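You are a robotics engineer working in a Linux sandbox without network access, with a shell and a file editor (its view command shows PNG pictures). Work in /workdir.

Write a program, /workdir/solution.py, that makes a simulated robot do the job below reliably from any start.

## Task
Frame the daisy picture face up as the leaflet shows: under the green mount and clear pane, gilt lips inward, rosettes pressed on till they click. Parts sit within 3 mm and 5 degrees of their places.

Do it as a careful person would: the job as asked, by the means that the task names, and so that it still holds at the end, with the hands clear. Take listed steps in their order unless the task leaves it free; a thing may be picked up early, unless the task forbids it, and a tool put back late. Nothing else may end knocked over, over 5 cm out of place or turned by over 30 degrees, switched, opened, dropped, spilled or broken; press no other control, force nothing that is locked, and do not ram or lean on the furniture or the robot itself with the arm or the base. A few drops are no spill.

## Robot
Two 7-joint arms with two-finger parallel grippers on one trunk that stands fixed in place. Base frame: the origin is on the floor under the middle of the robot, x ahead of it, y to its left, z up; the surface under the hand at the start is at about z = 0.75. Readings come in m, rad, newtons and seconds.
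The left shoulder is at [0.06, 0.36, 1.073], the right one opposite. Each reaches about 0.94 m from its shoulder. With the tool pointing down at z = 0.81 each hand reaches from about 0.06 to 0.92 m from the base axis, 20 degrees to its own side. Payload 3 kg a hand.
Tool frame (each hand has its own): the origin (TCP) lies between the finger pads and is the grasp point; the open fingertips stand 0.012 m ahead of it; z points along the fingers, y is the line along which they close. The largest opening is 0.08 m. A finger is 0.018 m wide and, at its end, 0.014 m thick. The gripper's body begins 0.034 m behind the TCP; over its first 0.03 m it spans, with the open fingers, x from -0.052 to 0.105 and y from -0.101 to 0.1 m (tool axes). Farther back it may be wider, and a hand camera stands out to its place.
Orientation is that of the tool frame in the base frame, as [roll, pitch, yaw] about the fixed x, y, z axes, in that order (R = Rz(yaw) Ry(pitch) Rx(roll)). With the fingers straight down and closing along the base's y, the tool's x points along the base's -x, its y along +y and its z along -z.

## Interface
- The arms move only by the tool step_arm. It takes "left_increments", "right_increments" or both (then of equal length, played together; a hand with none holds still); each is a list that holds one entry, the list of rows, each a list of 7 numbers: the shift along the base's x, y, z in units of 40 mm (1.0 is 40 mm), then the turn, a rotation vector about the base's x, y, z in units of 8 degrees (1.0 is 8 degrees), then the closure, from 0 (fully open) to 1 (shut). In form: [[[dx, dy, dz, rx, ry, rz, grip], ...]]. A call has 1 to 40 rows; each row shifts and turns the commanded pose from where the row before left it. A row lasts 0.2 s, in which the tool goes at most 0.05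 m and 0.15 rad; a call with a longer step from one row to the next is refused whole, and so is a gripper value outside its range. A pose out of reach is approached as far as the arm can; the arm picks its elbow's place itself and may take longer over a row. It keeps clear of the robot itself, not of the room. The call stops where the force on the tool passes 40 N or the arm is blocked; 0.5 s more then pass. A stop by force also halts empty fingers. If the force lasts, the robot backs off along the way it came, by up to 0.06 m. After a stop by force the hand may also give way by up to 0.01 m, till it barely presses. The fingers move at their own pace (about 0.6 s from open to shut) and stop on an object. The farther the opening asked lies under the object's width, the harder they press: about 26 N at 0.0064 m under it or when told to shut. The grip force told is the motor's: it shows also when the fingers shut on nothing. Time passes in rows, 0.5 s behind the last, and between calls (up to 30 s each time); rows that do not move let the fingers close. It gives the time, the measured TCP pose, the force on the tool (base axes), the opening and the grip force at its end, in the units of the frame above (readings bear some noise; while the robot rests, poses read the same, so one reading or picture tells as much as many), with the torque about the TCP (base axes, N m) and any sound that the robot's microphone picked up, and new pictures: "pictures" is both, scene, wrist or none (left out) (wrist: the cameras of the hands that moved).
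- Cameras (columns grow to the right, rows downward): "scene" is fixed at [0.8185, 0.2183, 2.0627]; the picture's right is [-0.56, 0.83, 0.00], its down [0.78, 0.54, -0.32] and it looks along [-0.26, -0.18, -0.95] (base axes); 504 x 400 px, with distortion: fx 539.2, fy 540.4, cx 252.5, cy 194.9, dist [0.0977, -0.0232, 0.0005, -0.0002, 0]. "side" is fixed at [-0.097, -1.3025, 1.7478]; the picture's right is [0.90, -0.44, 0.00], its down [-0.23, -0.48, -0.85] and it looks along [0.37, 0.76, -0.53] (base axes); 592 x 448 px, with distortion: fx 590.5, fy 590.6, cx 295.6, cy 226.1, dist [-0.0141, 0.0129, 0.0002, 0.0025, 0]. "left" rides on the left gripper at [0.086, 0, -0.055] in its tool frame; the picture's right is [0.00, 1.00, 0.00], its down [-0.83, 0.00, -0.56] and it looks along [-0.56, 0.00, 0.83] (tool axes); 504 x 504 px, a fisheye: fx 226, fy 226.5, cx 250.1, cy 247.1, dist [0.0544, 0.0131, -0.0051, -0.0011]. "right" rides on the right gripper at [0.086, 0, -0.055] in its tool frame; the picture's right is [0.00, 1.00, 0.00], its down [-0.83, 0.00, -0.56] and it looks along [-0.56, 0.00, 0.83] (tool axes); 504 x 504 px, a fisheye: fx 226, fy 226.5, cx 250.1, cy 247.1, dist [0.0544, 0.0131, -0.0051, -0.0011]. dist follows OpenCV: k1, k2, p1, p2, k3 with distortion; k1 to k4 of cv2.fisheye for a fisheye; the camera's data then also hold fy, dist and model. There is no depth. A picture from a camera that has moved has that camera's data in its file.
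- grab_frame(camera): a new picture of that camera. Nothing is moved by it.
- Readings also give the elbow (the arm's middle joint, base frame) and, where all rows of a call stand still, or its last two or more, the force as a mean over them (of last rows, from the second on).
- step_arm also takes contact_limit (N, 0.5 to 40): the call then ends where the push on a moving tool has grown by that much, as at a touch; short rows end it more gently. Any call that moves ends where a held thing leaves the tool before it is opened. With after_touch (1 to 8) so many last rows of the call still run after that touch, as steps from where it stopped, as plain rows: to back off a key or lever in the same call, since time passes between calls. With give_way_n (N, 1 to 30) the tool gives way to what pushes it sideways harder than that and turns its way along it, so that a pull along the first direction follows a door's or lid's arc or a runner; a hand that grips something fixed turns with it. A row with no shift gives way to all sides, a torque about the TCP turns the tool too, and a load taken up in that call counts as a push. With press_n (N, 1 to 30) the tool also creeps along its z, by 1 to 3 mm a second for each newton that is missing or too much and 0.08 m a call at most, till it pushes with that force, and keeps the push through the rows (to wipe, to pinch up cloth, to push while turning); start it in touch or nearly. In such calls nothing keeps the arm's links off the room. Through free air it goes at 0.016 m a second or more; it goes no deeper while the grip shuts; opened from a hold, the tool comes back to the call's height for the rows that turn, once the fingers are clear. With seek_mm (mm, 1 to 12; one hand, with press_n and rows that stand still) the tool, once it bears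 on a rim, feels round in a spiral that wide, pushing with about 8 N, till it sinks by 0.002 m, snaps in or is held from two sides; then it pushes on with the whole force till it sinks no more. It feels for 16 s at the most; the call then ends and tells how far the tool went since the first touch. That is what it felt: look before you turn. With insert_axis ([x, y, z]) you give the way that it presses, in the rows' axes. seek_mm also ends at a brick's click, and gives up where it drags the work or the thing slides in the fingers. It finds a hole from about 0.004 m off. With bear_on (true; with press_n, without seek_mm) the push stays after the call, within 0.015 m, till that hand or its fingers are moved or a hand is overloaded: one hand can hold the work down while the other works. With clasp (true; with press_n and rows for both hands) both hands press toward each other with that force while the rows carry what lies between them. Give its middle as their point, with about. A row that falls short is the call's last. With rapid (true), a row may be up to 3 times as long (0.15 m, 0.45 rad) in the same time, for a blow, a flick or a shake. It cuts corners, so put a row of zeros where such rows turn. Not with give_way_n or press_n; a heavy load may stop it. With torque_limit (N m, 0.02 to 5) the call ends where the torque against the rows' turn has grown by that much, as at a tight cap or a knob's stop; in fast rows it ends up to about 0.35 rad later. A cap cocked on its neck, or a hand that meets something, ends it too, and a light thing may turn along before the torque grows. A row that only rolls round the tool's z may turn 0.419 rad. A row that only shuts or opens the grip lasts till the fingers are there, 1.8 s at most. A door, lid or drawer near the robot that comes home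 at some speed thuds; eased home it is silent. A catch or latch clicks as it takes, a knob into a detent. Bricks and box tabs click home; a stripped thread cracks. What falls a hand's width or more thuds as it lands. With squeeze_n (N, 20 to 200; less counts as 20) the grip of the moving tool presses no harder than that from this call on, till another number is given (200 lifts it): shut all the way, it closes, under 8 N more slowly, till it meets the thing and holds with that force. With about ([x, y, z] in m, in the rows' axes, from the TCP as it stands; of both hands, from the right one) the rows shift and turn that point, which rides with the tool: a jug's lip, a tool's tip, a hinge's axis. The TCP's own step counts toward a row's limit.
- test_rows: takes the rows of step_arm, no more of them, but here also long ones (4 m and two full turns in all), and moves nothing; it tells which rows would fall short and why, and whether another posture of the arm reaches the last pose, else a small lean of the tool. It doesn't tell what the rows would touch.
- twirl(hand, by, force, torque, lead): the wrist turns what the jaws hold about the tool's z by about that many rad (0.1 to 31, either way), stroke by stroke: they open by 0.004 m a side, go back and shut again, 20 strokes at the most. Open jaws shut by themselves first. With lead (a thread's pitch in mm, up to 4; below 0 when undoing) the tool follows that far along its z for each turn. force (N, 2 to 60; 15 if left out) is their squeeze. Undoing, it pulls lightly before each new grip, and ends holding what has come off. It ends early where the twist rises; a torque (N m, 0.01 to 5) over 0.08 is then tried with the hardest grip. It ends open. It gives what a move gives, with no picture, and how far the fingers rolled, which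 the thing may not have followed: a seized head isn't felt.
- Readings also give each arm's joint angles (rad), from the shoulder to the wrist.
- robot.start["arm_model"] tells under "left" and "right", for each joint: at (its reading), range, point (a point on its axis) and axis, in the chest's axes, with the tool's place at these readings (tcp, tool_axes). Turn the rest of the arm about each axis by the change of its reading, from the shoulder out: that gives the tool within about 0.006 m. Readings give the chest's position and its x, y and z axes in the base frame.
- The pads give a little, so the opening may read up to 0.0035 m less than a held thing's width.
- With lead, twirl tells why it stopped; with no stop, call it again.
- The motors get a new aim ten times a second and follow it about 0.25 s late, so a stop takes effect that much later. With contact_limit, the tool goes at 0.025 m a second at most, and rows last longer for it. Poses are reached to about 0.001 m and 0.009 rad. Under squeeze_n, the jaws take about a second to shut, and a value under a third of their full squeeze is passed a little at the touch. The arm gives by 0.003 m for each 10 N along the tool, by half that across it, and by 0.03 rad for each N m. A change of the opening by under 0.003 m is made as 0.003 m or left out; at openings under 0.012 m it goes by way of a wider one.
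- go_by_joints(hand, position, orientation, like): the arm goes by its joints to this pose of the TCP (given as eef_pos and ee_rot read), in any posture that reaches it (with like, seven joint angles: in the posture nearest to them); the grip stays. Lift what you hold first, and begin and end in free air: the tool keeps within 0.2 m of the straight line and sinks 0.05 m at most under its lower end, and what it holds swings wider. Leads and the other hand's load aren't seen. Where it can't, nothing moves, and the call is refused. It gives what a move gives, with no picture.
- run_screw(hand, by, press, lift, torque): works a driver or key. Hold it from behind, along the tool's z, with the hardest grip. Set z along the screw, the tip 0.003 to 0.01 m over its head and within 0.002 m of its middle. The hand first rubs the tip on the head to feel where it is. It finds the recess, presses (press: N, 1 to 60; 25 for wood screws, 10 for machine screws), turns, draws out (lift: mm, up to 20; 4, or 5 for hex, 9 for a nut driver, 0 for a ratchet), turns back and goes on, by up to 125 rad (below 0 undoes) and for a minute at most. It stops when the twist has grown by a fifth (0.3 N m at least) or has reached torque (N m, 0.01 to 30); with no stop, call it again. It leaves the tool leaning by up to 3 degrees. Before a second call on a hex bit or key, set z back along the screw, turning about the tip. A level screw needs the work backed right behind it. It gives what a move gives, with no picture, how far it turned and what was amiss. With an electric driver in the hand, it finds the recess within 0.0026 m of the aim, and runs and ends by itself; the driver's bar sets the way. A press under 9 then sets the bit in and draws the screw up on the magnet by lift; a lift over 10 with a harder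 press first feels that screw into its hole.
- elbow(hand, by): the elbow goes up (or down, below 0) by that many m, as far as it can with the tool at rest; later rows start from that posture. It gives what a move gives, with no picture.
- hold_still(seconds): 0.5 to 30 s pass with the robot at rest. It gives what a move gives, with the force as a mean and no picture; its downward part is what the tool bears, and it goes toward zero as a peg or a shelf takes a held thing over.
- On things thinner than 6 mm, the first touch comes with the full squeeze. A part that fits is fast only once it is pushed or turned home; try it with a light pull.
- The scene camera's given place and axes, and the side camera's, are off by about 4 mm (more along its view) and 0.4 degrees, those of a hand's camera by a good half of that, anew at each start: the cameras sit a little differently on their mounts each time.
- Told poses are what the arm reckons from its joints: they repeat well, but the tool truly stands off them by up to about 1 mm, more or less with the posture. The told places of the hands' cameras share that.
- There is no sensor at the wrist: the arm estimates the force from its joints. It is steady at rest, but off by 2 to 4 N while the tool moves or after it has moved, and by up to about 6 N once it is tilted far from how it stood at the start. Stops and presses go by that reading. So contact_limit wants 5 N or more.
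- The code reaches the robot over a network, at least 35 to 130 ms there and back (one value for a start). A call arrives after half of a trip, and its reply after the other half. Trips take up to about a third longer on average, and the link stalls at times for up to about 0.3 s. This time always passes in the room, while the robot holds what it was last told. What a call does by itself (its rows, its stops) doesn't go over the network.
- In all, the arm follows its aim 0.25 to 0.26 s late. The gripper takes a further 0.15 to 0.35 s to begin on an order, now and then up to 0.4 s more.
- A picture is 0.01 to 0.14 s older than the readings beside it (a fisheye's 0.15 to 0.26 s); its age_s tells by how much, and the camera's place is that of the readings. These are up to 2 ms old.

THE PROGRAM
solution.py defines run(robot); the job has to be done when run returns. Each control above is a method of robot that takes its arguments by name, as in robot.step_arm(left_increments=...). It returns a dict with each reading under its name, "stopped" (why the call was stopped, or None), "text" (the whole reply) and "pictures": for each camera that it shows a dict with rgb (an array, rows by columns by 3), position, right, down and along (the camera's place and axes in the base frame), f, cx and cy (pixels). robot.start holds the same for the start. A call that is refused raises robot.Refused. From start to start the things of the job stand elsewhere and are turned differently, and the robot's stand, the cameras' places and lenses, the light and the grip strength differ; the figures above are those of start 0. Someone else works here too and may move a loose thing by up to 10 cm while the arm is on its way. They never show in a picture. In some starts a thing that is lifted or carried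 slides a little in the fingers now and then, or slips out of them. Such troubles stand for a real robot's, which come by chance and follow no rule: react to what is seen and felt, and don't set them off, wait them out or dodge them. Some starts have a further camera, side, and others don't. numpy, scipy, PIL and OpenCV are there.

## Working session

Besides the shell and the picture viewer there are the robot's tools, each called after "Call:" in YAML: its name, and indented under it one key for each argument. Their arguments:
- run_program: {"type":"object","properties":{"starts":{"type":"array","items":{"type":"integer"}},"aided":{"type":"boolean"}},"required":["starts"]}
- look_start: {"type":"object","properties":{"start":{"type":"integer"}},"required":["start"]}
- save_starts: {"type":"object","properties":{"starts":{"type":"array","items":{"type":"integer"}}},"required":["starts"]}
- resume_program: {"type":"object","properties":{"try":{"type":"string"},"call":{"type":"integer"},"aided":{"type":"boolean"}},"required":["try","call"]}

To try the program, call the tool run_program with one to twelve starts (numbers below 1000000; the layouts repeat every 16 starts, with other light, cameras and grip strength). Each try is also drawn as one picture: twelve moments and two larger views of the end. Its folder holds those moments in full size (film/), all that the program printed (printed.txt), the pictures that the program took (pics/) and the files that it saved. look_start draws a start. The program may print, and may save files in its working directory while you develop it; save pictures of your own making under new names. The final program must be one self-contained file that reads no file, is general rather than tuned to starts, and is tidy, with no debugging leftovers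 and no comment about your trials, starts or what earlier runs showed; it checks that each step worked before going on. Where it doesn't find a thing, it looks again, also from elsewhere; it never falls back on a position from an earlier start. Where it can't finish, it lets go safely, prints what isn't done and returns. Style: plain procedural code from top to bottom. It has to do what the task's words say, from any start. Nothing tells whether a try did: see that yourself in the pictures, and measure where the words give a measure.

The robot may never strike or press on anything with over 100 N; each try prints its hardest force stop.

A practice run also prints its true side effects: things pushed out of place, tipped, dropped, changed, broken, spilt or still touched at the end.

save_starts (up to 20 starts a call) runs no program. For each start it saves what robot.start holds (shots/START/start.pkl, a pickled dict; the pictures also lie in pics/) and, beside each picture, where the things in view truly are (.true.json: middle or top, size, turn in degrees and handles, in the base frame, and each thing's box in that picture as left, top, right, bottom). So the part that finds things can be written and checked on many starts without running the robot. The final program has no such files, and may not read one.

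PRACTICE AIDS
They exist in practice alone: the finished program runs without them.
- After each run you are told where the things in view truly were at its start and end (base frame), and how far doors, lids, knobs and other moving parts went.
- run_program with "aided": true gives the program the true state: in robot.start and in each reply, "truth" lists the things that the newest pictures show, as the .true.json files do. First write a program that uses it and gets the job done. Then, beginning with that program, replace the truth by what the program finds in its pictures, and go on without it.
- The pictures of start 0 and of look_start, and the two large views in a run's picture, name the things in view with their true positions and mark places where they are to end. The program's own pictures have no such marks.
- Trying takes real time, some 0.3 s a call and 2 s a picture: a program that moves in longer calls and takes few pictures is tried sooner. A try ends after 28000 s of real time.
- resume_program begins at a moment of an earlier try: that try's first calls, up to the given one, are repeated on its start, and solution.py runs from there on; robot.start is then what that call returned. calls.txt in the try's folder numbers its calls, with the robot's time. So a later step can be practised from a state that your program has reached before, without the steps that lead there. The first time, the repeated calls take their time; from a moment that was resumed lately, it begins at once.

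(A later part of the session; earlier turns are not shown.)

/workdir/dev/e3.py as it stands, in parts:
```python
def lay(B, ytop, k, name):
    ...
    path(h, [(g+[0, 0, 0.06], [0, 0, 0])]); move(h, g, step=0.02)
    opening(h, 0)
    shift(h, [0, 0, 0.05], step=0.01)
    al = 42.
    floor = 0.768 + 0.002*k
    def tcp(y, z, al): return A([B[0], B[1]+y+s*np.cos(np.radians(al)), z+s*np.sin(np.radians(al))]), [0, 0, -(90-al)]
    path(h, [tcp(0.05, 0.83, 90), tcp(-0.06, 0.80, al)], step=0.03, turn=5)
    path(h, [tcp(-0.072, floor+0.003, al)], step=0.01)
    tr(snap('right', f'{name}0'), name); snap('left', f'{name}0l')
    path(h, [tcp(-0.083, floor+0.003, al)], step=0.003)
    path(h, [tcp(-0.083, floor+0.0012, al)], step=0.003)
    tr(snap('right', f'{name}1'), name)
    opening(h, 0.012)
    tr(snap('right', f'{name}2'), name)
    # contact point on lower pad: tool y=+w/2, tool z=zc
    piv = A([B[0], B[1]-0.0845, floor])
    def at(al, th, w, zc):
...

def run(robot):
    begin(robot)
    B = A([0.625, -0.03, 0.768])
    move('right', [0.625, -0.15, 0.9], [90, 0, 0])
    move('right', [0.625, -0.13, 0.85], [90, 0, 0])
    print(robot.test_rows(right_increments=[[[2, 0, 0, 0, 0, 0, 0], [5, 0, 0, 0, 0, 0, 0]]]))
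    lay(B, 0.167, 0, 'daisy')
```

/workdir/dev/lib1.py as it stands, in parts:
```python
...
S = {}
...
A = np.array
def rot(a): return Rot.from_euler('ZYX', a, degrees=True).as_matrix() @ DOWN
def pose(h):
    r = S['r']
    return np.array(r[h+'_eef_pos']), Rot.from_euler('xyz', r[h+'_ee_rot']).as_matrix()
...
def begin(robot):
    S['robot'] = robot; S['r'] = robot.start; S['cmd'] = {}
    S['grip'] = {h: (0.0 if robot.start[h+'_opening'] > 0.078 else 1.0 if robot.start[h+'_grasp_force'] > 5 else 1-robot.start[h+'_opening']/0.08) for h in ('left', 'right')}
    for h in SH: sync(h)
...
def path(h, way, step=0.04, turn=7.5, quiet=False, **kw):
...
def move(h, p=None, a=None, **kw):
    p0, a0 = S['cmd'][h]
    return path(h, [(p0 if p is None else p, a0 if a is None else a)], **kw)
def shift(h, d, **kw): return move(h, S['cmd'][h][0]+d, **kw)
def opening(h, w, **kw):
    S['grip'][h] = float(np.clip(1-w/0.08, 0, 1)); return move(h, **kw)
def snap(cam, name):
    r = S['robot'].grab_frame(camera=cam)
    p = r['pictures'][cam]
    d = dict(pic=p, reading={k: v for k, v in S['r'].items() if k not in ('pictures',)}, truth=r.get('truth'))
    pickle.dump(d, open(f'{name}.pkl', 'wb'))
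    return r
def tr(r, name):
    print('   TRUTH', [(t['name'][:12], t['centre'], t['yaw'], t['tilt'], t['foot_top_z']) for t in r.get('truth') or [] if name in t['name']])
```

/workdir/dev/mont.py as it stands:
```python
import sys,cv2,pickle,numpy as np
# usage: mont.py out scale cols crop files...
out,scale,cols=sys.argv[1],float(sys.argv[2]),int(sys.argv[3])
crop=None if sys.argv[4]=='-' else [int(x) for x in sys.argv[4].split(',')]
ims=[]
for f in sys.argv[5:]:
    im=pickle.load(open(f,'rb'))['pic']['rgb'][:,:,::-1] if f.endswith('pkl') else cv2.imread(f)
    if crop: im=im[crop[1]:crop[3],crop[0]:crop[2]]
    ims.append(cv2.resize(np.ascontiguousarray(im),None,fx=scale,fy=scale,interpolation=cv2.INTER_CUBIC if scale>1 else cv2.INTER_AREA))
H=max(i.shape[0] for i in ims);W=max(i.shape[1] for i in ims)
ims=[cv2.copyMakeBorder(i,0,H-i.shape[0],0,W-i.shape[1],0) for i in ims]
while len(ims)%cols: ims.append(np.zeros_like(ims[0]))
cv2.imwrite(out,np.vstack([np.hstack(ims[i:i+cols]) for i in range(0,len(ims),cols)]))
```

View /workdir/pics/a.png

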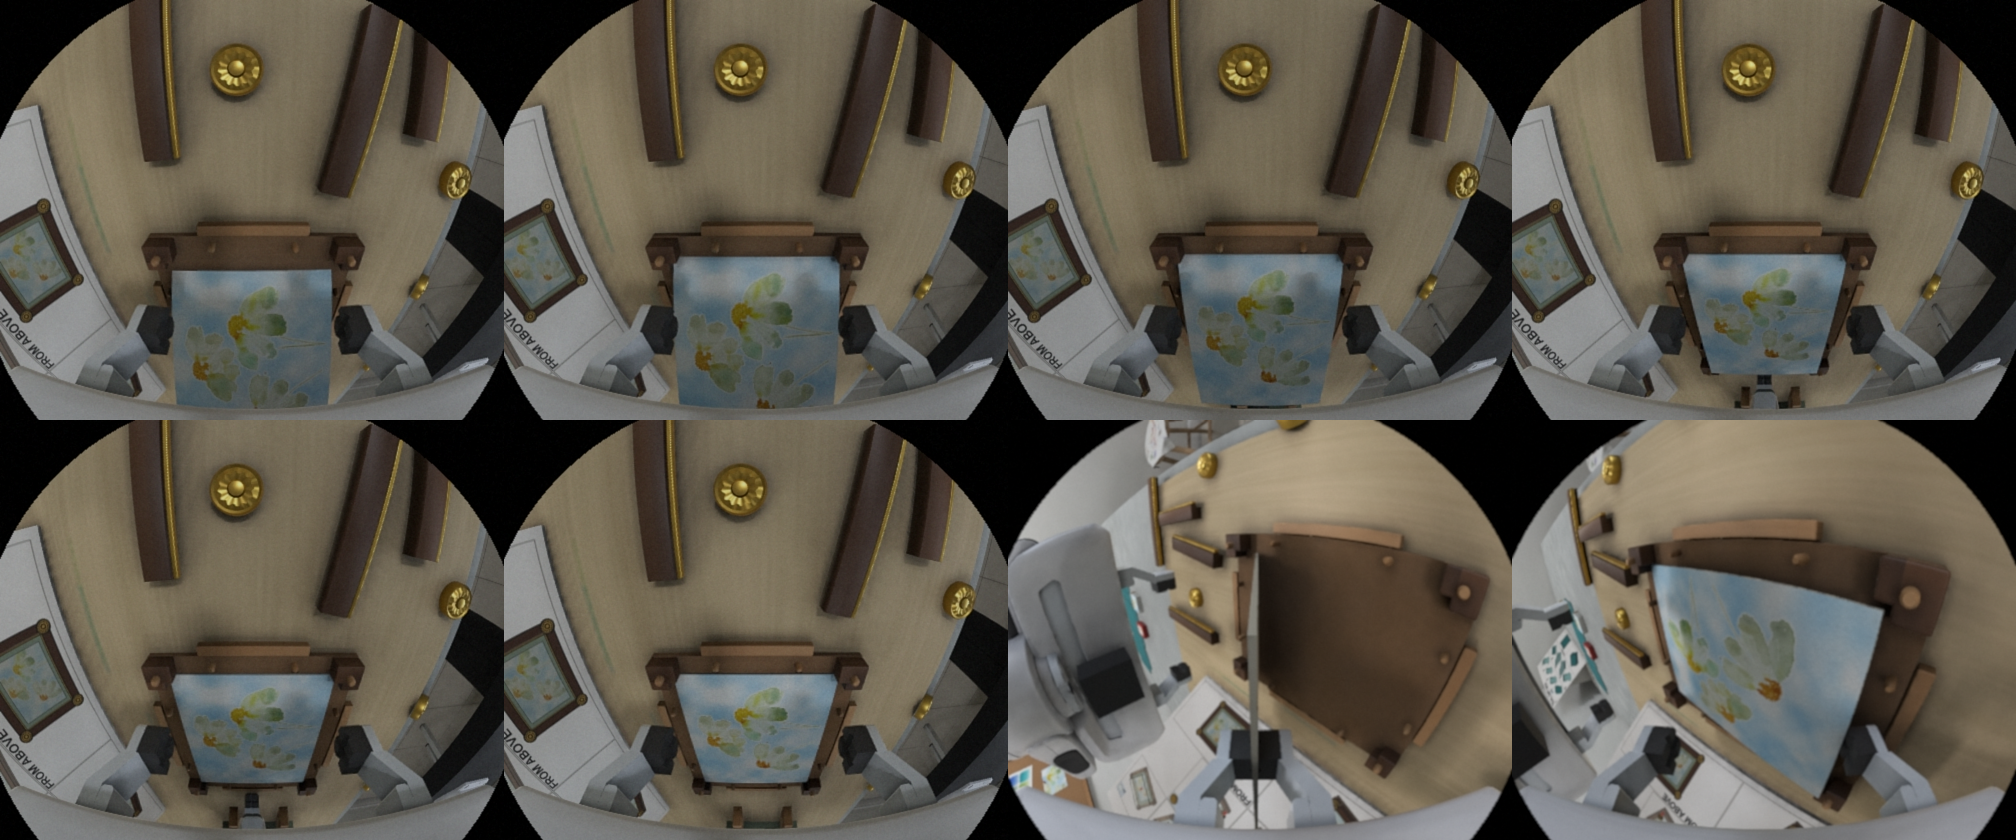

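```bash
cd /workdir; cat >> dev/lib1.py <<'E'
def settle(h, p, a, n=3, tol=0.0003):
    p = A(p, float); a = A(a, float)
    for i in range(n):
        p1, R1 = pose(h)
        dp = p-p1; w = Rot.from_matrix(rot(a) @ R1.T).as_rotvec(degrees=True)
        if np.abs(dp).max() < tol and np.abs(w).max() < 0.12: break
        k = int(max(1, np.ceil(np.linalg.norm(dp)/0.01), np.ceil(np.linalg.norm(w)/4)))
        S['r'] = S['robot'].step_arm(**{h+'_increments': [[[*map(float, dp/0.04/k), *map(float, w/8/k), S['grip'][h]]]*k]})
        p1, R1 = pose(h)
        print('   settle', np.round(dp*1000, 1), np.round(w, 2), '->', np.round((p1-p)*1000, 1), np.round(Rot.from_matrix(R1@rot(a).T).as_rotvec(degrees=True), 2))
    S['cmd'][h] = (p, a)
E
python3 - <<'E'
s=open('/workdir/dev/e3.py').read()
s=s[:s.index('def run(robot)')]
s=s.replace("    tr(snap('right', f'{name}0'), name)","    settle(h, *tcp(-0.072, floor+0.003, al))\n    tr(snap('right', f'{name}0'), name)")
for k in (2,3,4,6):
    s=s.replace(f"    tr(snap('right', f'{{name}}{k}'), name)\n","")
s+='''
def run(robot):
    begin(robot)
    B = A([0.625, -0.03, 0.768])
    move('right', [0.625, -0.15, 0.9], [90, 0, 0])
    move('right', [0.625, -0.11, 0.85], [90, 0, 0])
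    lay(B, 0.167, 0, 'daisy')
    lay(B, 0.228, 1, 'mount')
    lay(B, 0.267, 2, 'pane')
    move('left', [0.5, 0.35, 1.05], [0, 0, 0])
    move('right', [0.6, -0.2, 0.9], [90, 0, 0])
'''
open('/workdir/dev/e4.py','w').write(s)
E
cat dev/lib1.py dev/e4.py > solution.py
```

```text
(no output)
```

Call:
run_program:
  starts: [0]
  aided: true

```text
start 0: the program ran to its end; ended at 101 s after 79 calls; force stops 0; side effects: none; picture: runs/005_start0/film.png
truly, at the start (base frame, m): frame back middle [0.625, -0.03, 0.775], turned -90.0 degrees; finished daisy picture middle [0.615, 0.169, 0.851], turned 90.0 degrees; window mount middle [0.615, 0.224, 0.851], turned -90.0 degrees; acrylic pane middle [0.615, 0.269, 0.851], turned 90.0 degrees; long frame rail middle [0.68, -0.265, 0.769], turned -90.0 degrees; long frame rail middle [0.518, -0.358, 0.769], turned 176.0 degrees; short frame rail middle [0.563, -0.221, 0.769], turned -100.0 degrees; short frame rail middle [0.515, -0.265, 0.769], turned -90.0 degrees; corner rosette middle [0.446, 0.095, 0.763], turned -108.0 degrees; corner rosette middle [0.447, -0.065, 0.764], turned 141.0 degrees; corner rosette middle [0.634, -0.236, 0.768], turned 4.0 degrees; corner rosette middle [0.467, -0.182, 0.768], turned 103.0 degrees; framing drawing board middle [0.715, -0.03, 0.773], turned -90.0 degrees; leaflet middle [0.872, -0.03, 0.895], turned -90.0 degrees
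truly, at the end (base frame, m): frame back middle [0.625, -0.031, 0.775], turned -90.0 degrees; finished daisy picture middle [0.625, -0.031, 0.769], turned -90.0 degrees; window mount middle [0.622, -0.028, 0.778], turned -87.0 degrees; acrylic pane middle [0.625, -0.031, 0.779], turned -90.0 degrees; long frame rail middle [0.68, -0.265, 0.769], turned -90.0 degrees; long frame rail middle [0.518, -0.358, 0.769], turned 176.0 degrees; short frame rail middle [0.563, -0.221, 0.769], turned -100.0 degrees; short frame rail middle [0.515, -0.265, 0.769], turned -90.0 degrees; corner rosette middle [0.446, 0.095, 0.763], turned -108.0 degrees; corner rosette middle [0.447, -0.065, 0.764], turned 141.0 degrees; corner rosette middle [0.634, -0.236, 0.768], turned 4.0 degrees; corner rosette middle [0.467, -0.182, 0.768], turned 103.0 degrees; framing drawing board middle [0.715, -0.03, 0.773], turned -90.0 degrees; leaflet middle [0.872, -0.03, 0.895], turned -90.0 degrees
3] F [0.1, 1.7, 0.0] op 0.0019 26.1
l [0.615 0.267 0.973] [0. 0. 0.] err [-0.4  0.1  1.3] [-0.32 -0.11  0.09] F [-1.5, -0.3, -0.2] op 0.0019 26.1
   TEXT ['left hand out of reach, approached as far as the arm can: row 9 (row 9: the arm would meet the other arm; short by 0.021 m and 0.0 rad)']
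l [0.625  0.0259 0.9044] [  0.   0. -48.] err [-1.1 15.4 80.6] [47.68 -0.07  0.13] F [-0.2, -0.7, 0.9] op 0.0019 25.7
   TEXT ['left hand out of reach, approached as far as the arm can: row 1 (row 1: the arm would meet the other arm; short by 0.009 m and 0.0 rad)']
l [0.625  0.0139 0.8794] [  0.   0. -48.] err [ -1.1  27.8 105.9] [47.68 -0.07  0.13] F [-0.6, -0.5, 0.8] op 0.0019 26.2
   settle [   1.1  -27.8 -105.9] [-47.68   0.07  -0.13] -> [ 0.1 -0.9  0.4] [ 0.07  0.11 -0.21]
   settle [-0.1  0.9 -0.4] [-0.07 -0.11  0.21] -> [0.3 0.5 0.2] [-0.22 -0.23  0.38]
   settle [-0.3 -0.5 -0.2] [ 0.22  0.23 -0.38] -> [-0.3 -0.  -0.1] [ 0.3   0.11 -0.09]
   TRUTH [('acrylic pane', [0.624, -0.04, 0.83], -90.0, 42, [0.773, 0.888])]
l [0.625  0.0029 0.8794] [  0.   0. -48.] err [0.8 1.9 1.3] [ 0.64  0.11 -0.49] F [0.2, 6.3, 1.7] op 0.0019 26.4
l [0.625  0.0029 0.8776] [  0.   0. -48.] err [0.7 2.6 2.1] [ 0.41 -0.   -0.49] F [1.4, 7.8, 4.3] op 0.0019 26.0
   TRUTH [('acrylic pane', [0.625, -0.047, 0.83], -91.0, 43, [0.772, 0.889])]
l [0.625  0.0029 0.8776] [  0.   0. -48.] err [0.5 2.6 2.1] [ 0.47 -0.   -0.61] F [-0.1, 2.0, -0.9] op 0.0122 0.2
l [0.625  0.0048 0.8836] [  0.   0. -46.] err [ 0.  -0.2 -0.2] [ 0.07  0.11 -0.03] F [0.3, 0.4, 0.5] op 0.0239 0.2
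l [0.625  0.0129 0.8593] [  0.    0.  -40.6] err [-0.4 -0.1 -0.3] [ 0.    0.4  -0.09] F [0.2, -1.4, 0.0] op 0.0802 0.1
l [0.625  0.0234 0.8207] [  0.    0.  -36.4] err [-0.3  0.4  0.1] [ 0.27  0.29 -0.02] F [1.2, 2.1, 1.8] op 0.0802 0.2
   TRUTH [('acrylic pane', [0.624, -0.027, 0.787], -89.0, 8, [0.772, 0.801])]
l [0.625  0.0354 0.8207] [  0.    0.  -36.4] err [ 0.1 -0.3 -0.3] [0.21 0.4  0.02] F [-1.0, -0.1, -0.4] op 0.0802 0.1
l [0.625  0.0254 0.8807] [  0.    0.  -36.4] err [-0.2 -0.3 -0.4] [0.33 0.52 0.09] F [-0.1, 0.4, -1.0] op 0.0802 0.1
l [0.625 0.06  1.   ] [0. 0. 0.] err [-0.4  0.3 -0.3] [0.38 0.4  0.2 ] F [0.1, -1.1, 0.2] op 0.0802 0.1
   TRUTH [('acrylic pane', [0.625, -0.031, 0.779], -90.0, 3, [0.772, 0.787])]
l [0.5  0.35 1.05] [0. 0. 0.] err [ 0.7 -1.3  0.7] [0.21 0.4  0.09] F [-0.7, -0.7, -0.1] op 0.0802 0.1
r [ 0.6 -0.2  0.9] [90.  0.  0.] err [-0.3  0.2  0.1] [ 0.23 -0.21 -0.01] F [1.0, 1.0, -1.4] op 0.0802 0.1
```

```bash
cd /workdir; R=runs/005_start0; head -58 $R/printed.txt | grep -v "^l.*  0. 0. 0" | cut -c1-150 | sed -n '6,60p'; python3 dev/mont.py pics/a.png 1.6 4 110,190,400,420 $R/mount[0157].pkl $R/pane[0157].pkl
```

```text
l [0.615 0.167 0.973] [0. 0. 0.] err [ 0.  -0.4 -0.3] [0.09 0.06 0.02] F [-1.5, 1.2, -1.1] op 0.0019 25.6
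   TEXT ['left hand out of reach, approached as far as the arm can: row 5 (row 5: the arm would meet the other arm; short by 0.022 m and 0.0 rad)']
l [0.625  0.0259 0.9044] [  0.   0. -48.] err [-1.3 15.3 79.8] [ 4.779e+01 -1.000e-02 -2.000e-02] F [-0.1, -0.1, -1.2] op 0.0019 26.2
   TEXT ['left hand out of reach, approached as far as the arm can: row 1 (row 1: the arm would meet the other arm; short by 0.008 m and 0.0 rad)']
l [0.625  0.0139 0.8754] [  0.   0. -48.] err [ -1.2  27.7 109.1] [ 4.791e+01 -1.200e-01  3.000e-02] F [0.0, -0.2, -1.2] op 0.0019 26.2
   settle [   1.2  -27.7 -109.1] [-4.791e+01  1.200e-01 -3.000e-02] -> [ 0.3  0.1 -1.2] [-0.11 -0.11 -0.21]
   settle [-0.3 -0.1  1.2] [0.11 0.11 0.21] -> [-0.3 -0.1  0.5] [0.41 0.   0.09]
   settle [ 0.3  0.1 -0.5] [-0.41 -0.   -0.09] -> [-0.2  0.1 -0.3] [-0.39  0.17  0.21]
   TRUTH [('finished dai', [0.626, -0.039, 0.828], -90.0, 42, [0.771, 0.885])]
l [0.625  0.0029 0.8754] [  0.   0. -48.] err [-0.1 -0.  -0.3] [-0.28  0.23  0.09] F [1.4, 1.6, -0.4] op 0.0019 25.9
l [0.625  0.0029 0.8736] [  0.   0. -48.] err [-0.2  0.4  0. ] [-0.39  0.23  0.21] F [0.7, 2.2, 0.1] op 0.0019 25.8
   TRUTH [('finished dai', [0.625, -0.05, 0.826], -90.0, 42, [0.769, 0.883])]
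l [0.625  0.0029 0.8736] [  0.   0. -48.] err [-0.1  0.4  0. ] [-0.39  0.23  0.21] F [0.6, 2.6, 0.3] op 0.0122 0.0
l [0.625  0.0048 0.8796] [  0.   0. -46.] err [-0.5  0.3  0.2] [-0.21  0.11  0.21] F [1.1, 1.6, -1.3] op 0.0239 0.3
l [0.625  0.0129 0.8553] [  0.    0.  -40.6] err [-0.1  0.4  0.5] [-0.29  0.17  0.09] F [0.8, 0.2, 2.2] op 0.0802 0.0
l [0.625  0.0234 0.8167] [  0.    0.  -36.4] err [-0.3 -0.1 -0.2] [-0.07  0.17  0.03] F [-0.7, 0.2, 0.5] op 0.0802 0.0
   TRUTH [('finished dai', [0.626, -0.031, 0.779], -90.0, 7, [0.768, 0.79])]
l [0.625  0.0354 0.8167] [  0.    0.  -36.4] err [ 0.1  0.3 -0. ] [-0.07  0.17  0.03] F [-0.5, -1.4, -0.6] op 0.0802 0.1
l [0.625  0.0254 0.8767] [  0.    0.  -36.4] err [-0.7  0.1 -0.2] [-0.02  0.17  0.02] F [0.7, -0.1, -0.8] op 0.0802 0.1
l [0.625 0.06  1.   ] [0. 0. 0.] err [-0.6  0.1  0.8] [-0.21  0.11  0.21] F [-0.3, -0.9, 1.2] op 0.0802 0.1
   TRUTH [('finished dai', [0.626, -0.031, 0.769], -90.0, 0, [0.768, 0.77])]
l [0.615 0.228 0.983] [0. 0. 0.] err [-0.2  0.1  0.5] [-0.49  0.11  0.09] F [-0.2, 0.8, 0.1] op 0.0304 0.1
l [0.615 0.228 0.923] [0. 0. 0.] err [-0.2 -0.4  0.2] [-0.32  0.11  0.21] F [-1.0, 1.4, 0.6] op 0.0304 0.2
l [0.615 0.228 0.923] [0. 0. 0.] err [-0.1 -0.2  0. ] [-0.49  0.11  0.03] F [-2.5, -0.1, 2.3] op 0.0019 26.0
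l [0.615 0.228 0.973] [0. 0. 0.] err [-0.6 -0.2  0.1] [-0.32  0.23  0.21] F [-1.4, -0.1, -1.1] op 0.0019 26.1
   TEXT ['left hand out of reach, approached as far as the arm can: row 7 (row 7: the arm would meet the other arm; short by 0.022 m and 0.0 rad)']
l [0.625  0.0259 0.9044] [  0.   0. -48.] err [-1.7 16.1 80.6] [47.68  0.19  0.15] F [-1.1, 1.1, 1.1] op 0.0019 26.0
   TEXT ['left hand out of reach, approached as far as the arm can: row 1 (row 1: the arm would meet the other arm; short by 0.007 m and 0.0 rad)']
l [0.625  0.0139 0.8774] [  0.   0. -48.] err [ -2.   27.  105.5] [47.68  0.19  0.15] F [-0.6, -0.6, 0.7] op 0.0019 26.4
   settle [   2.   -27.  -105.5] [-47.68  -0.19  -0.15] -> [0.5 1.  0.6] [ 0.18 -0.11 -0.09]
   settle [-0.5 -1.  -0.6] [-0.18  0.11  0.09] -> [ 0.1 -0.5 -1.1] [ 0.3  -0.11 -0.09]
   settle [-0.1  0.5  1.1] [-0.3   0.11  0.09] -> [-0.5  0.3  0.1] [-0.39 -0.    0.32]
   TRUTH [('window mount', [0.625, -0.039, 0.83], -90.0, 42, [0.773, 0.886])]
l [0.625  0.0029 0.8774] [  0.   0. -48.] err [0.  1.4 0.6] [-0.28 -0.    0.49] F [1.2, 5.0, -0.8] op 0.0019 25.4
l [0.625  0.0029 0.8756] [  0.   0. -48.] err [0.1 1.9 1.9] [-0.39  0.11  0.49] F [-1.1, 6.3, 4.5] op 0.0019 25.1
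   TRUTH [('window mount', [0.626, -0.047, 0.828], -89.0, 43, [0.77, 0.886])]
l [0.625  0.0029 0.8756] [  0.   0. -48.] err [-0.1  1.9  1.9] [-0.33 -0.    0.49] F [1.9, 1.8, 0.1] op 0.0122 0.0
l [0.625  0.0048 0.8816] [  0.   0. -46.] err [0.1 0.1 0.7] [-0.21  0.11  0.21] F [0.0, -0.1, -1.0] op 0.0239 0.0
l [0.625  0.0129 0.8573] [  0.    0.  -40.6] err [-0.3  0.3  0.4] [-0.4   0.23  0.09] F [-1.0, 1.4, 0.9] op 0.0798 0.0
l [0.625  0.0234 0.8187] [  0.    0.  -36.4] err [ 0.1 -0.2  0.4] [-0.42  0.11 -0.03] F [-0.1, -0.2, -0.3] op 0.0798 0.3
   TRUTH [('window mount', [0.623, -0.028, 0.784], -88.0, 9, [0.77, 0.798])]
l [0.625  0.0354 0.8187] [  0.    0.  -36.4] err [0.1 0.5 0.3] [-0.42  0.   -0.03] F [0.7, 0.3, -1.1] op 0.0798 0.1
l [0.625  0.0254 0.8787] [  0.    0.  -36.4] err [0.3 0.8 0.4] [-0.3  -0.    0.09] F [0.2, -0.8, -2.0] op 0.0798 0.0
l [0.625 0.06  1.   ] [0. 0. 0.] err [0.  0.8 1.1] [-0.32 -0.17  0.09] F [-2.5, -1.4, 1.2] op 0.0798 0.2
   TRUTH [('window mount', [0.623, -0.027, 0.778], -88.0, 4, [0.77, 0.785])]
l [0.615 0.267 0.983] [0. 0. 0.] err [0.1 0.8 1.3] [-0.49 -0.17  0.03] F [-1.3, -0.2, -0.6] op 0.0296 0.1
l [0.615 0.267 0.923] [0. 0. 0.] err [0.3 0.3 0.8] [-0.32 -0.11  0.09] F [0.2, -0.3, 1.2] op 0.0296 0.0
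l [0.615 0.267 0.923] [0. 0. 0.] err [0.4 0.9 1.2] [-0.09 -0.11  0.03] F [0.1, 1.7, 0.0] op 0.0019 26.1
l [0.615 0.267 0.973] [0. 0. 0.] err [-0.4  0.1  1.3] [-0.32 -0.11  0.09] F [-1.5, -0.3, -0.2] op 0.0019 26.1
   TEXT ['left hand out of reach, approached as far as the arm can: row 9 (row 9: the arm would meet the other arm; short by 0.021 m and 0.0 rad)']
l [0.625  0.0259 0.9044] [  0.   0. -48.] err [-1.1 15.4 80.6] [47.68 -0.07  0.13] F [-0.2, -0.7, 0.9] op 0.0019 25.7
   TEXT ['left hand out of reach, approached as far as the arm can: row 1 (row 1: the arm would meet the other arm; short by 0.009 m and 0.0 rad)']
l [0.625  0.0139 0.8794] [  0.   0. -48.] err [ -1.1  27.8 105.9] [47.68 -0.07  0.13] F [-0.6, -0.5, 0.8] op 0.0019 26.2
```

View /workdir/pics/a.png

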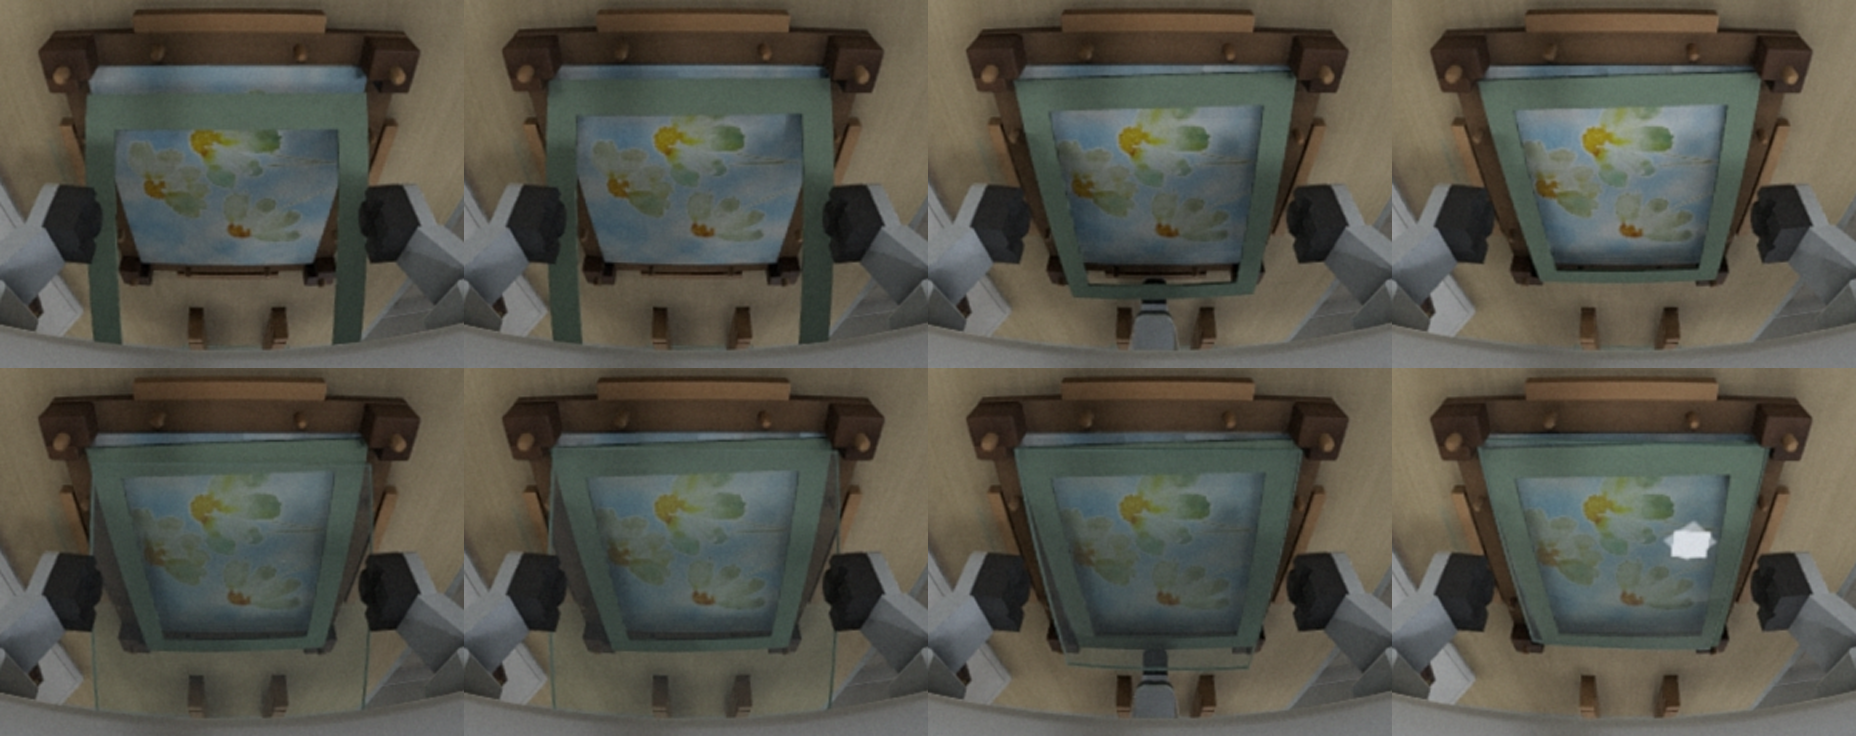

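```bash
cd /workdir; sed -n '50,60p' runs/005_start0/calls.txt; cat > dev/e5.py <<'E'
def run(robot):
    begin(robot)
    B = A([0.625, -0.03, 0.768])
    h = 'left'
    move('right', [0.6, -0.25, 0.9], [90, 0, 0])
    opening(h, 0)
    top = 0.768+0.004
    move(h, [B[0], B[1]+0.073, top+0.012+0.025], [0, 0, 0])
    tr(snap('left', 'a'), 'mount')
    move(h, [B[0], B[1]+0.073, top+0.012+0.002], step=0.0015, contact_limit=5)
    tr(snap('left', 'a'), 'mount')
    for d in ([0, -0.004, 0], [0.005, -0.001, 0], [-0.008, -0.002, 0], [0.004, 0, 0]):
        r = shift(h, d, step=0.001, press_n=5)
        print(r['left_eef_pos'])
        tr(snap('left', 'a'), 'mount')
    shift(h, [0, 0, 0.03], step=0.01)
    tr(snap('left', 'a'), 'mount')
E
cat dev/lib1.py dev/e5.py > solution.py
```

```text
50 63.6 s step_arm
51 65.4 s step_arm
52 65.5 s grab_frame
53 67.0 s step_arm
54 68.8 s step_arm
55 70.0 s step_arm
56 71.3 s step_arm
57 72.9 s step_arm
58 75.3 s step_arm
59 76.2 s step_arm
60 79.2 s step_arm
```

Call:
resume_program:
  try: "005_start0"
  call: 52
  aided: true

```text
start 0: the program ran to its end; ended at 83 s after 16 calls; force stops 0; side effects: none; picture: runs/006_start0/film.png
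truly, at the start (base frame, m): frame back middle [0.625, -0.03, 0.775], turned -90.0 degrees; finished daisy picture middle [0.615, 0.169, 0.851], turned 90.0 degrees; window mount middle [0.615, 0.224, 0.851], turned -90.0 degrees; acrylic pane middle [0.615, 0.269, 0.851], turned 90.0 degrees; long frame rail middle [0.68, -0.265, 0.769], turned -90.0 degrees; long frame rail middle [0.518, -0.358, 0.769], turned 176.0 degrees; short frame rail middle [0.563, -0.221, 0.769], turned -100.0 degrees; short frame rail middle [0.515, -0.265, 0.769], turned -90.0 degrees; corner rosette middle [0.446, 0.095, 0.763], turned -108.0 degrees; corner rosette middle [0.447, -0.065, 0.764], turned 141.0 degrees; corner rosette middle [0.634, -0.236, 0.768], turned 4.0 degrees; corner rosette middle [0.467, -0.182, 0.768], turned 103.0 degrees; framing drawing board middle [0.715, -0.03, 0.773], turned -90.0 degrees; leaflet middle [0.872, -0.03, 0.895], turned -90.0 degrees
truly, at the end (base frame, m): frame back middle [0.624, -0.031, 0.775], turned -90.0 degrees; finished daisy picture middle [0.624, -0.031, 0.769], turned -90.0 degrees; window mount middle [0.619, -0.029, 0.778], turned -87.0 degrees; acrylic pane middle [0.615, 0.269, 0.851], turned 90.0 degrees; long frame rail middle [0.68, -0.265, 0.769], turned -90.0 degrees; long frame rail middle [0.518, -0.358, 0.769], turned 176.0 degrees; short frame rail middle [0.563, -0.221, 0.769], turned -100.0 degrees; short frame rail middle [0.515, -0.265, 0.769], turned -90.0 degrees; corner rosette middle [0.446, 0.095, 0.763], turned -108.0 degrees; corner rosette middle [0.447, -0.065, 0.764], turned 141.0 degrees; corner rosette middle [0.634, -0.236, 0.768], turned 4.0 degrees; corner rosette middle [0.467, -0.182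, 0.768], turned 103.0 degrees; framing drawing board middle [0.715, -0.03, 0.773], turned -90.0 degrees; leaflet middle [0.872, -0.03, 0.895], turned -90.0 degrees
r [ 0.6  -0.25  0.9 ] [90.  0.  0.] err [-0.7  0.4 -0.7] [ 0.17 -0.09  0.1 ] F [0.2, 1.5, -2.6] op 0.0802 0.1
l [0.6254 0.0606 1.0009] [ 0.1 -0.2 -0.3] err [-0.1 -0.1 -0.4] [-0.    0.06 -0.  ] F [-1.6, 0.4, -1.2] op 0.0 19.9
l [0.625 0.043 0.809] [0. 0. 0.] err [ 0.3 -0.9 -0.1] [-0.32  0.11  0.09] F [-1.0, 0.8, -1.7] op 0.0 20.6
   TRUTH [('window mount', [0.623, -0.027, 0.778], -88.0, 4, [0.77, 0.785])]
   TEXT ["stopped in row 11 (left hand): the force on the tool changed by as much as was asked; the commanded pose now lies on the row's line, as far along as the tool got"]
l [0.625 0.043 0.786] [0. 0. 0.] err [-0.4 -0.1  9.8] [-0.21  0.11  0.03] F [-1.9, 0.2, 1.4] op 0.0 20.7
   TRUTH [('window mount', [0.623, -0.028, 0.778], -88.0, 4, [0.77, 0.785])]
l [0.6246 0.0389 0.7958] [ 0.   0.1 -0.2] err [-0.1 -0.2 -3.3] [ 0. -0. -0.] F [-1.1, 0.2, -0.1] op 0.0 20.2
[0.6245, 0.0387, 0.7925]
   TRUTH [('window mount', [0.623, -0.027, 0.778], -88.0, 5, [0.77, 0.785])]
l [0.6295 0.0377 0.7925] [ 0.   0.1 -0.2] err [-0.6  0.1 -2.2] [-0.    0.06  0.06] F [-3.4, -1.2, 4.7] op 0.0 20.9
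[0.6289, 0.0378, 0.7903]
   TRUTH [('window mount', [0.623, -0.027, 0.778], -88.0, 6, [0.77, 0.785])]
l [0.6209 0.0358 0.7903] [ 0.1  0.2 -0.2] err [ 2.6  0.6 -0.4] [-0.06 -0.29 -0.06] F [2.1, 1.9, 6.2] op 0.0 20.0
[0.6235, 0.0364, 0.7899]
   TRUTH [('window mount', [0.618, -0.029, 0.778], -87.0, 6, [0.77, 0.785])]
l [0.6275 0.0364 0.7899] [ 0.  -0.1 -0.3] err [-2.2 -0.8  0. ] [ 0.06  0.29 -0.  ] F [-3.4, 1.0, 6.0] op 0.0 20.1
[0.6253, 0.0356, 0.7899]
   TRUTH [('window mount', [0.619, -0.029, 0.778], -87.0, 6, [0.77, 0.785])]
l [0.6253 0.0356 0.8199] [ 0.   0.2 -0.2] err [ 0.2  0.4 -2.1] [ 0.   -0.06  0.06] F [-1.7, 0.1, 0.0] op 0.0 20.2
   TRUTH [('window mount', [0.619, -0.029, 0.778], -87.0, 5, [0.77, 0.785])]
```

```bash
cd /workdir; cat > dev/e6.py <<'E'
def lay(B, ytop, k, name):
    h = 'left'
    L = 0.168; inset = 0.012; s = L - inset
    opening(h, 0.03, quiet=True)
    g = A([B[0]-0.01, ytop, 0.935-inset])
    path(h, [(g+[0, 0, 0.06], [0, 0, 0])], quiet=True); settle(h, g+[0, 0, 0.06], [0, 0, 0], 1); move(h, g, step=0.02, quiet=True)
    opening(h, 0, quiet=True)
    shift(h, [0, 0, 0.05], step=0.01, quiet=True)
    al = 42.
    floor = 0.768 + 0.002*k
    def tcp(x, y, z, al, yaw=0):
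        a = [yaw, 0, -(90-al)]
        return A([B[0]+0.064+x, B[1]+y, z]) - rot(a) @ A([-0.064, 0, s]), a
    path(h, [tcp(0, 0.07, 0.83, 90), tcp(0, -0.06, 0.80, al)], step=0.03, turn=5, quiet=True)
    path(h, [tcp(-0.004, -0.072, floor+0.0035, al, -4)], step=0.01, quiet=True)
    settle(h, *tcp(-0.004, -0.072, floor+0.0035, al, -4), 1)
    path(h, [tcp(-0.004, -0.0825, floor+0.0035, al, -4), tcp(0.002, -0.0825, floor+0.0035, al, -4), tcp(0.002, -0.0825, floor+0.0035, al, 0),
             tcp(0, -0.0835, floor+0.003, al, 0), tcp(0, -0.085, floor+0.0015, al, 0)], step=0.002, turn=1)
    tr(snap('right', f'{name}1'), name)
    opening(h, 0.012, quiet=True)
    piv = A([B[0], B[1]-0.0845, floor])
    def at(al, th, w, zc):
        e = piv + L*A([0, np.cos(np.radians(al)), np.sin(np.radians(al))])
        a = [0, 0, -th]
        return e - rot(a) @ A([0, w/2, zc]), a, 1-w/0.08
    path(h, [at(39, 46, 0.024, -0.004)]+[at(al_, 46-(39-al_)*0.3, min(0.08, 0.024+(39-al_)*0.004), -0.004+(39-al_)*0.0003) for al_ in np.arange(37, 5, -2.)], step=0.02, quiet=True)
    tr(snap('right', f'{name}5'), name)
    shift(h, [0, 0.012, 0], step=0.001, quiet=True)
    shift(h, [0, -0.01, 0.06], quiet=True)
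    move(h, [B[0], B[1]+0.12, 1.0], [0, 0, 0], quiet=True)
    tr(snap('right', f'{name}7'), name)

def rail(B, c, yaw, ty, tgt, py, name, look=False):
    h = 'right'
    opening(h, 0.04, quiet=True)
    z = 0.762+0.0072+0.012
    move(h, [*c, z+0.04], [ty, 0, 0], quiet=True); settle(h, [*c, z+0.04], [ty, 0, 0], 1)
    snap('right', f'{name}0')
    move(h, [*c, z], step=0.01, quiet=True); settle(h, [*c, z], [ty, 0, 0], 1)
    opening(h, 0)
    shift(h, [0, 0, 0.04], step=0.01)
    tr(snap('right', f'{name}1'), name)
    if look:
        move(h, [0.5, -0.12, 1.0], [0, 0, 0]); move(h, [0.5, -0.08, 1.0], [0, 0, 75])
        move('left', [0.5, 0.2, 0.95], [0, 0, 0]); move('left', [0.56, 0.03, 0.96], [0, 0, -80]); snap('left', f'{name}u')
        move('left', [0.5, 0.35, 1.05], [0, 0, 0]);  move(h, [0.5, -0.12, 1.0], [0, 0, 0])
    p = A([B[0]+tgt[0], B[1]+tgt[1], z+0.006])
    move(h, p+[0, 0, 0.025], [py, 0, 0]); settle(h, p+[0, 0, 0.017], [py, 0, 0], 2)
    tr(snap('right', f'{name}2'), name)
    move(h, p+[0, 0, -0.001], step=0.001, contact_limit=8)
    tr(snap('right', f'{name}3'), name)
    shift(h, [0, 0, -0.003], step=0.0005, contact_limit=20)
    tr(snap('right', f'{name}3'), name)
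    opening(h, 0.03, quiet=True)
    shift(h, [0, 0, 0.04], step=0.01, quiet=True)
    tr(snap('right', f'{name}4'), name)

def ros(B, c, ty, tgt, name, look=False):
    h = 'right'
    opening(h, 0.045, quiet=True)
    z = 0.762+0.003+0.012
    move(h, [*c, z+0.04], [ty, 0, 0], quiet=True); settle(h, [*c, z+0.04], [ty, 0, 0], 1)
    snap('right', f'{name}0')
    move(h, [*c, z], step=0.01, quiet=True); settle(h, [*c, z], [ty, 0, 0], 1)
    opening(h, 0)
    shift(h, [0, 0, 0.05], step=0.01)
    tr(snap('right', f'{name}1'), name)
    if look:
        move(h, [0.5, -0.12, 1.0], [0, 0, 0]); move(h, [0.5, -0.08, 1.0], [0, 0, 75])
        move('left', [0.5, 0.2, 0.95], [0, 0, 0]); move('left', [0.56, 0.03, 0.96], [0, 0, -80]); snap('left', f'{name}u')
        move('left', [0.5, 0.35, 1.05], [0, 0, 0]);  move(h, [0.5, -0.12, 1.0], [0, 0, 0])
    p = A([B[0]+tgt[0], B[1]+tgt[1], z+0.02])
    move(h, p+[0, 0, 0.02], [0, 0, 0]); settle(h, p+[0, 0, 0.01], [0, 0, 0], 2)
    tr(snap('right', f'{name}2'), name)
    move(h, p+[0, 0, -0.001], step=0.001, contact_limit=8)
    tr(snap('right', f'{name}3'), name)
    for i in range(5):
        shift(h, [0, 0, -0.0015], step=0.0005)
    tr(snap('right', f'{name}3'), name)
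    shift(h, [0, 0, 0.005], step=0.002)
    opening(h, 0.04, quiet=True)
    shift(h, [0, 0, 0.04], step=0.01, quiet=True)
    tr(snap('right', f'{name}4'), name)

def run(robot):
    begin(robot)
    B = A([0.625, -0.03, 0.768])
    move('right', [0.625, -0.15, 0.9], [90, 0, 0], quiet=True)
    move('right', [0.625, -0.13, 0.85], [90, 0, 0], quiet=True)
    lay(B, 0.167, 0, 'daisy')
    lay(B, 0.228, 1, 'mount')
    lay(B, 0.267, 2, 'pane')
    move('left', [0.5, 0.35, 1.05], [0, 0, 0])
    rail(B, [0.68, -0.265], -90, 90, [0.069, 0], 90, 'long', True)
    ros(B, [0.634, -0.236], 0, [0.07, -0.09], 'rosette', True)
E
cat dev/lib1.py dev/e6.py > solution.py; sed -i "s/        print('   settle'/        0 and print('   settle'/" solution.py dev/lib1.py
```

```text
(no output)
```

Call:
run_program:
  starts: [0]
  aided: true

```text
start 0: the program ran to its end; ended at 179 s after 116 calls; force stops 0; side effects: none; picture: runs/007_start0/film.png
truly, at the start (base frame, m): frame back middle [0.625, -0.03, 0.775], turned -90.0 degrees; finished daisy picture middle [0.615, 0.169, 0.851], turned 90.0 degrees; window mount middle [0.615, 0.224, 0.851], turned -90.0 degrees; acrylic pane middle [0.615, 0.269, 0.851], turned 90.0 degrees; long frame rail middle [0.68, -0.265, 0.769], turned -90.0 degrees; long frame rail middle [0.518, -0.358, 0.769], turned 176.0 degrees; short frame rail middle [0.563, -0.221, 0.769], turned -100.0 degrees; short frame rail middle [0.515, -0.265, 0.769], turned -90.0 degrees; corner rosette middle [0.446, 0.095, 0.763], turned -108.0 degrees; corner rosette middle [0.447, -0.065, 0.764], turned 141.0 degrees; corner rosette middle [0.634, -0.236, 0.768], turned 4.0 degrees; corner rosette middle [0.467, -0.182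, 0.768], turned 103.0 degrees; framing drawing board middle [0.715, -0.03, 0.773], turned -90.0 degrees; leaflet middle [0.872, -0.03, 0.895], turned -90.0 degrees
truly, at the end (base frame, m): frame back middle [0.626, -0.03, 0.775], turned -90.0 degrees; finished daisy picture middle [0.625, -0.031, 0.769], turned -90.0 degrees; window mount middle [0.625, -0.031, 0.771], turned -90.0 degrees; acrylic pane middle [0.625, -0.031, 0.773], turned -90.0 degrees; long frame rail middle [0.695, -0.03, 0.775], turned -90.0 degrees; long frame rail middle [0.518, -0.358, 0.769], turned 176.0 degrees; short frame rail middle [0.563, -0.221, 0.769], turned -100.0 degrees; short frame rail middle [0.515, -0.265, 0.769], turned -90.0 degrees; corner rosette middle [0.446, 0.095, 0.763], turned -108.0 degrees; corner rosette middle [0.447, -0.065, 0.764], turned 142.0 degrees; corner rosette middle [0.695, -0.12, 0.789], turned 4.0 degrees; corner rosette middle [0.467, -0.182, 0.768], turned 103.0 degrees; framing drawing board middle [0.715, -0.03, 0.773], turned -90.0 degrees; leaflet middle [0.872, -0.03, 0.895], turned -90.0 degrees
[0.4, 2.1, -0.9] op 0.0285 26.2
l [0.5  0.2  0.95] [0. 0. 0.] err [ 0.1 -0.5  1.4] [ 0.09  0.52 -0.09] F [-1.6, -0.4, 0.1] op 0.0798 0.1
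l [0.56 0.03 0.96] [  0.   0. -80.] err [ 1.2 -1.7  1.6] [-0.08 -0.29 -0.26] F [0.3, 2.1, -1.5] op 0.0798 0.1
l [0.5  0.35 1.05] [0. 0. 0.] err [ 0.1 -1.5  1.6] [ 0.02  0.29 -0.03] F [-1.3, -0.3, 0.3] op 0.0798 0.0
r [ 0.5  -0.12  1.  ] [0. 0. 0.] err [ 0.1 -0.2 -0.7] [-0.21  0.52  0.03] F [1.0, 1.4, -0.9] op 0.0285 25.9
r [ 0.695 -0.12   0.817] [0. 0. 0.] err [0.5 0.5 0.4] [0.09 0.4  0.09] F [-0.8, 0.1, -0.5] op 0.0285 25.9
   TRUTH [('corner roset', [0.446, 0.095, 0.763], -108.0, 38, [0.747, 0.78]), ('corner roset', [0.447, -0.065, 0.764], 141.0, 40, [0.746, 0.781]), ('corner roset', [0.694, -0.12, 0.799], 4.0, 0, [0.793, 0.805]), ('corner roset', [0.467, -0.182, 0.768], 103.0, 0, [0.762, 0.774])]
r [ 0.695 -0.12   0.796] [0. 0. 0.] err [ 0.1 -0.5  1.8] [0.32 0.   0.09] F [-1.4, 0.7, 2.8] op 0.0285 25.9
   TRUTH [('corner roset', [0.446, 0.095, 0.763], -108.0, 38, [0.747, 0.78]), ('corner roset', [0.447, -0.065, 0.764], 141.0, 40, [0.746, 0.781]), ('corner roset', [0.695, -0.12, 0.79], 4.0, 0, [0.784, 0.796]), ('corner roset', [0.467, -0.182, 0.768], 103.0, 0, [0.762, 0.774])]
r [ 0.695  -0.12    0.7945] [0. 0. 0.] err [ 0.3 -0.4  3.2] [ 0.32 -0.   -0.02] F [-2.9, 0.0, 5.0] op 0.0285 25.6
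r [ 0.695 -0.12   0.793] [0. 0. 0.] err [ 0.4 -0.4  4.6] [ 0.32 -0.11  0.09] F [-1.6, 0.7, 6.1] op 0.0285 25.8
   TEXT ['heard: snap']
r [ 0.695  -0.12    0.7915] [0. 0. 0.] err [ 0.5 -0.5  5. ] [ 0.32 -0.11  0.09] F [-2.5, -0.1, 8.8] op 0.0285 25.7
r [ 0.695 -0.12   0.79 ] [0. 0. 0.] err [ 0.6 -0.3  6.5] [ 0.09 -0.   -0.03] F [-2.4, -0.8, 11.3] op 0.0285 25.7
r [ 0.695  -0.12    0.7885] [0. 0. 0.] err [ 0.7 -0.2  7.9] [ 0.09 -0.   -0.03] F [-3.4, -1.2, 13.7] op 0.0285 25.5
   TRUTH [('corner roset', [0.446, 0.095, 0.763], -108.0, 38, [0.747, 0.78]), ('corner roset', [0.447, -0.065, 0.764], 142.0, 40, [0.746, 0.781]), ('corner roset', [0.695, -0.12, 0.789], 4.0, 0, [0.783, 0.795]), ('corner roset', [0.467, -0.182, 0.768], 103.0, 0, [0.762, 0.774])]
r [ 0.695  -0.12    0.7935] [0. 0. 0.] err [ 0.7 -0.2  3. ] [ 0.09 -0.   -0.03] F [-0.5, 1.7, 4.5] op 0.0285 26.3
   TRUTH [('corner roset', [0.446, 0.095, 0.763], -108.0, 38, [0.747, 0.78]), ('corner roset', [0.447, -0.065, 0.764], 142.0, 40, [0.746, 0.781]), ('corner roset', [0.695, -0.12, 0.789], 4.0, 0, [0.783, 0.795]), ('corner roset', [0.467, -0.182, 0.768], 103.0, 0, [0.762, 0.774])]
```

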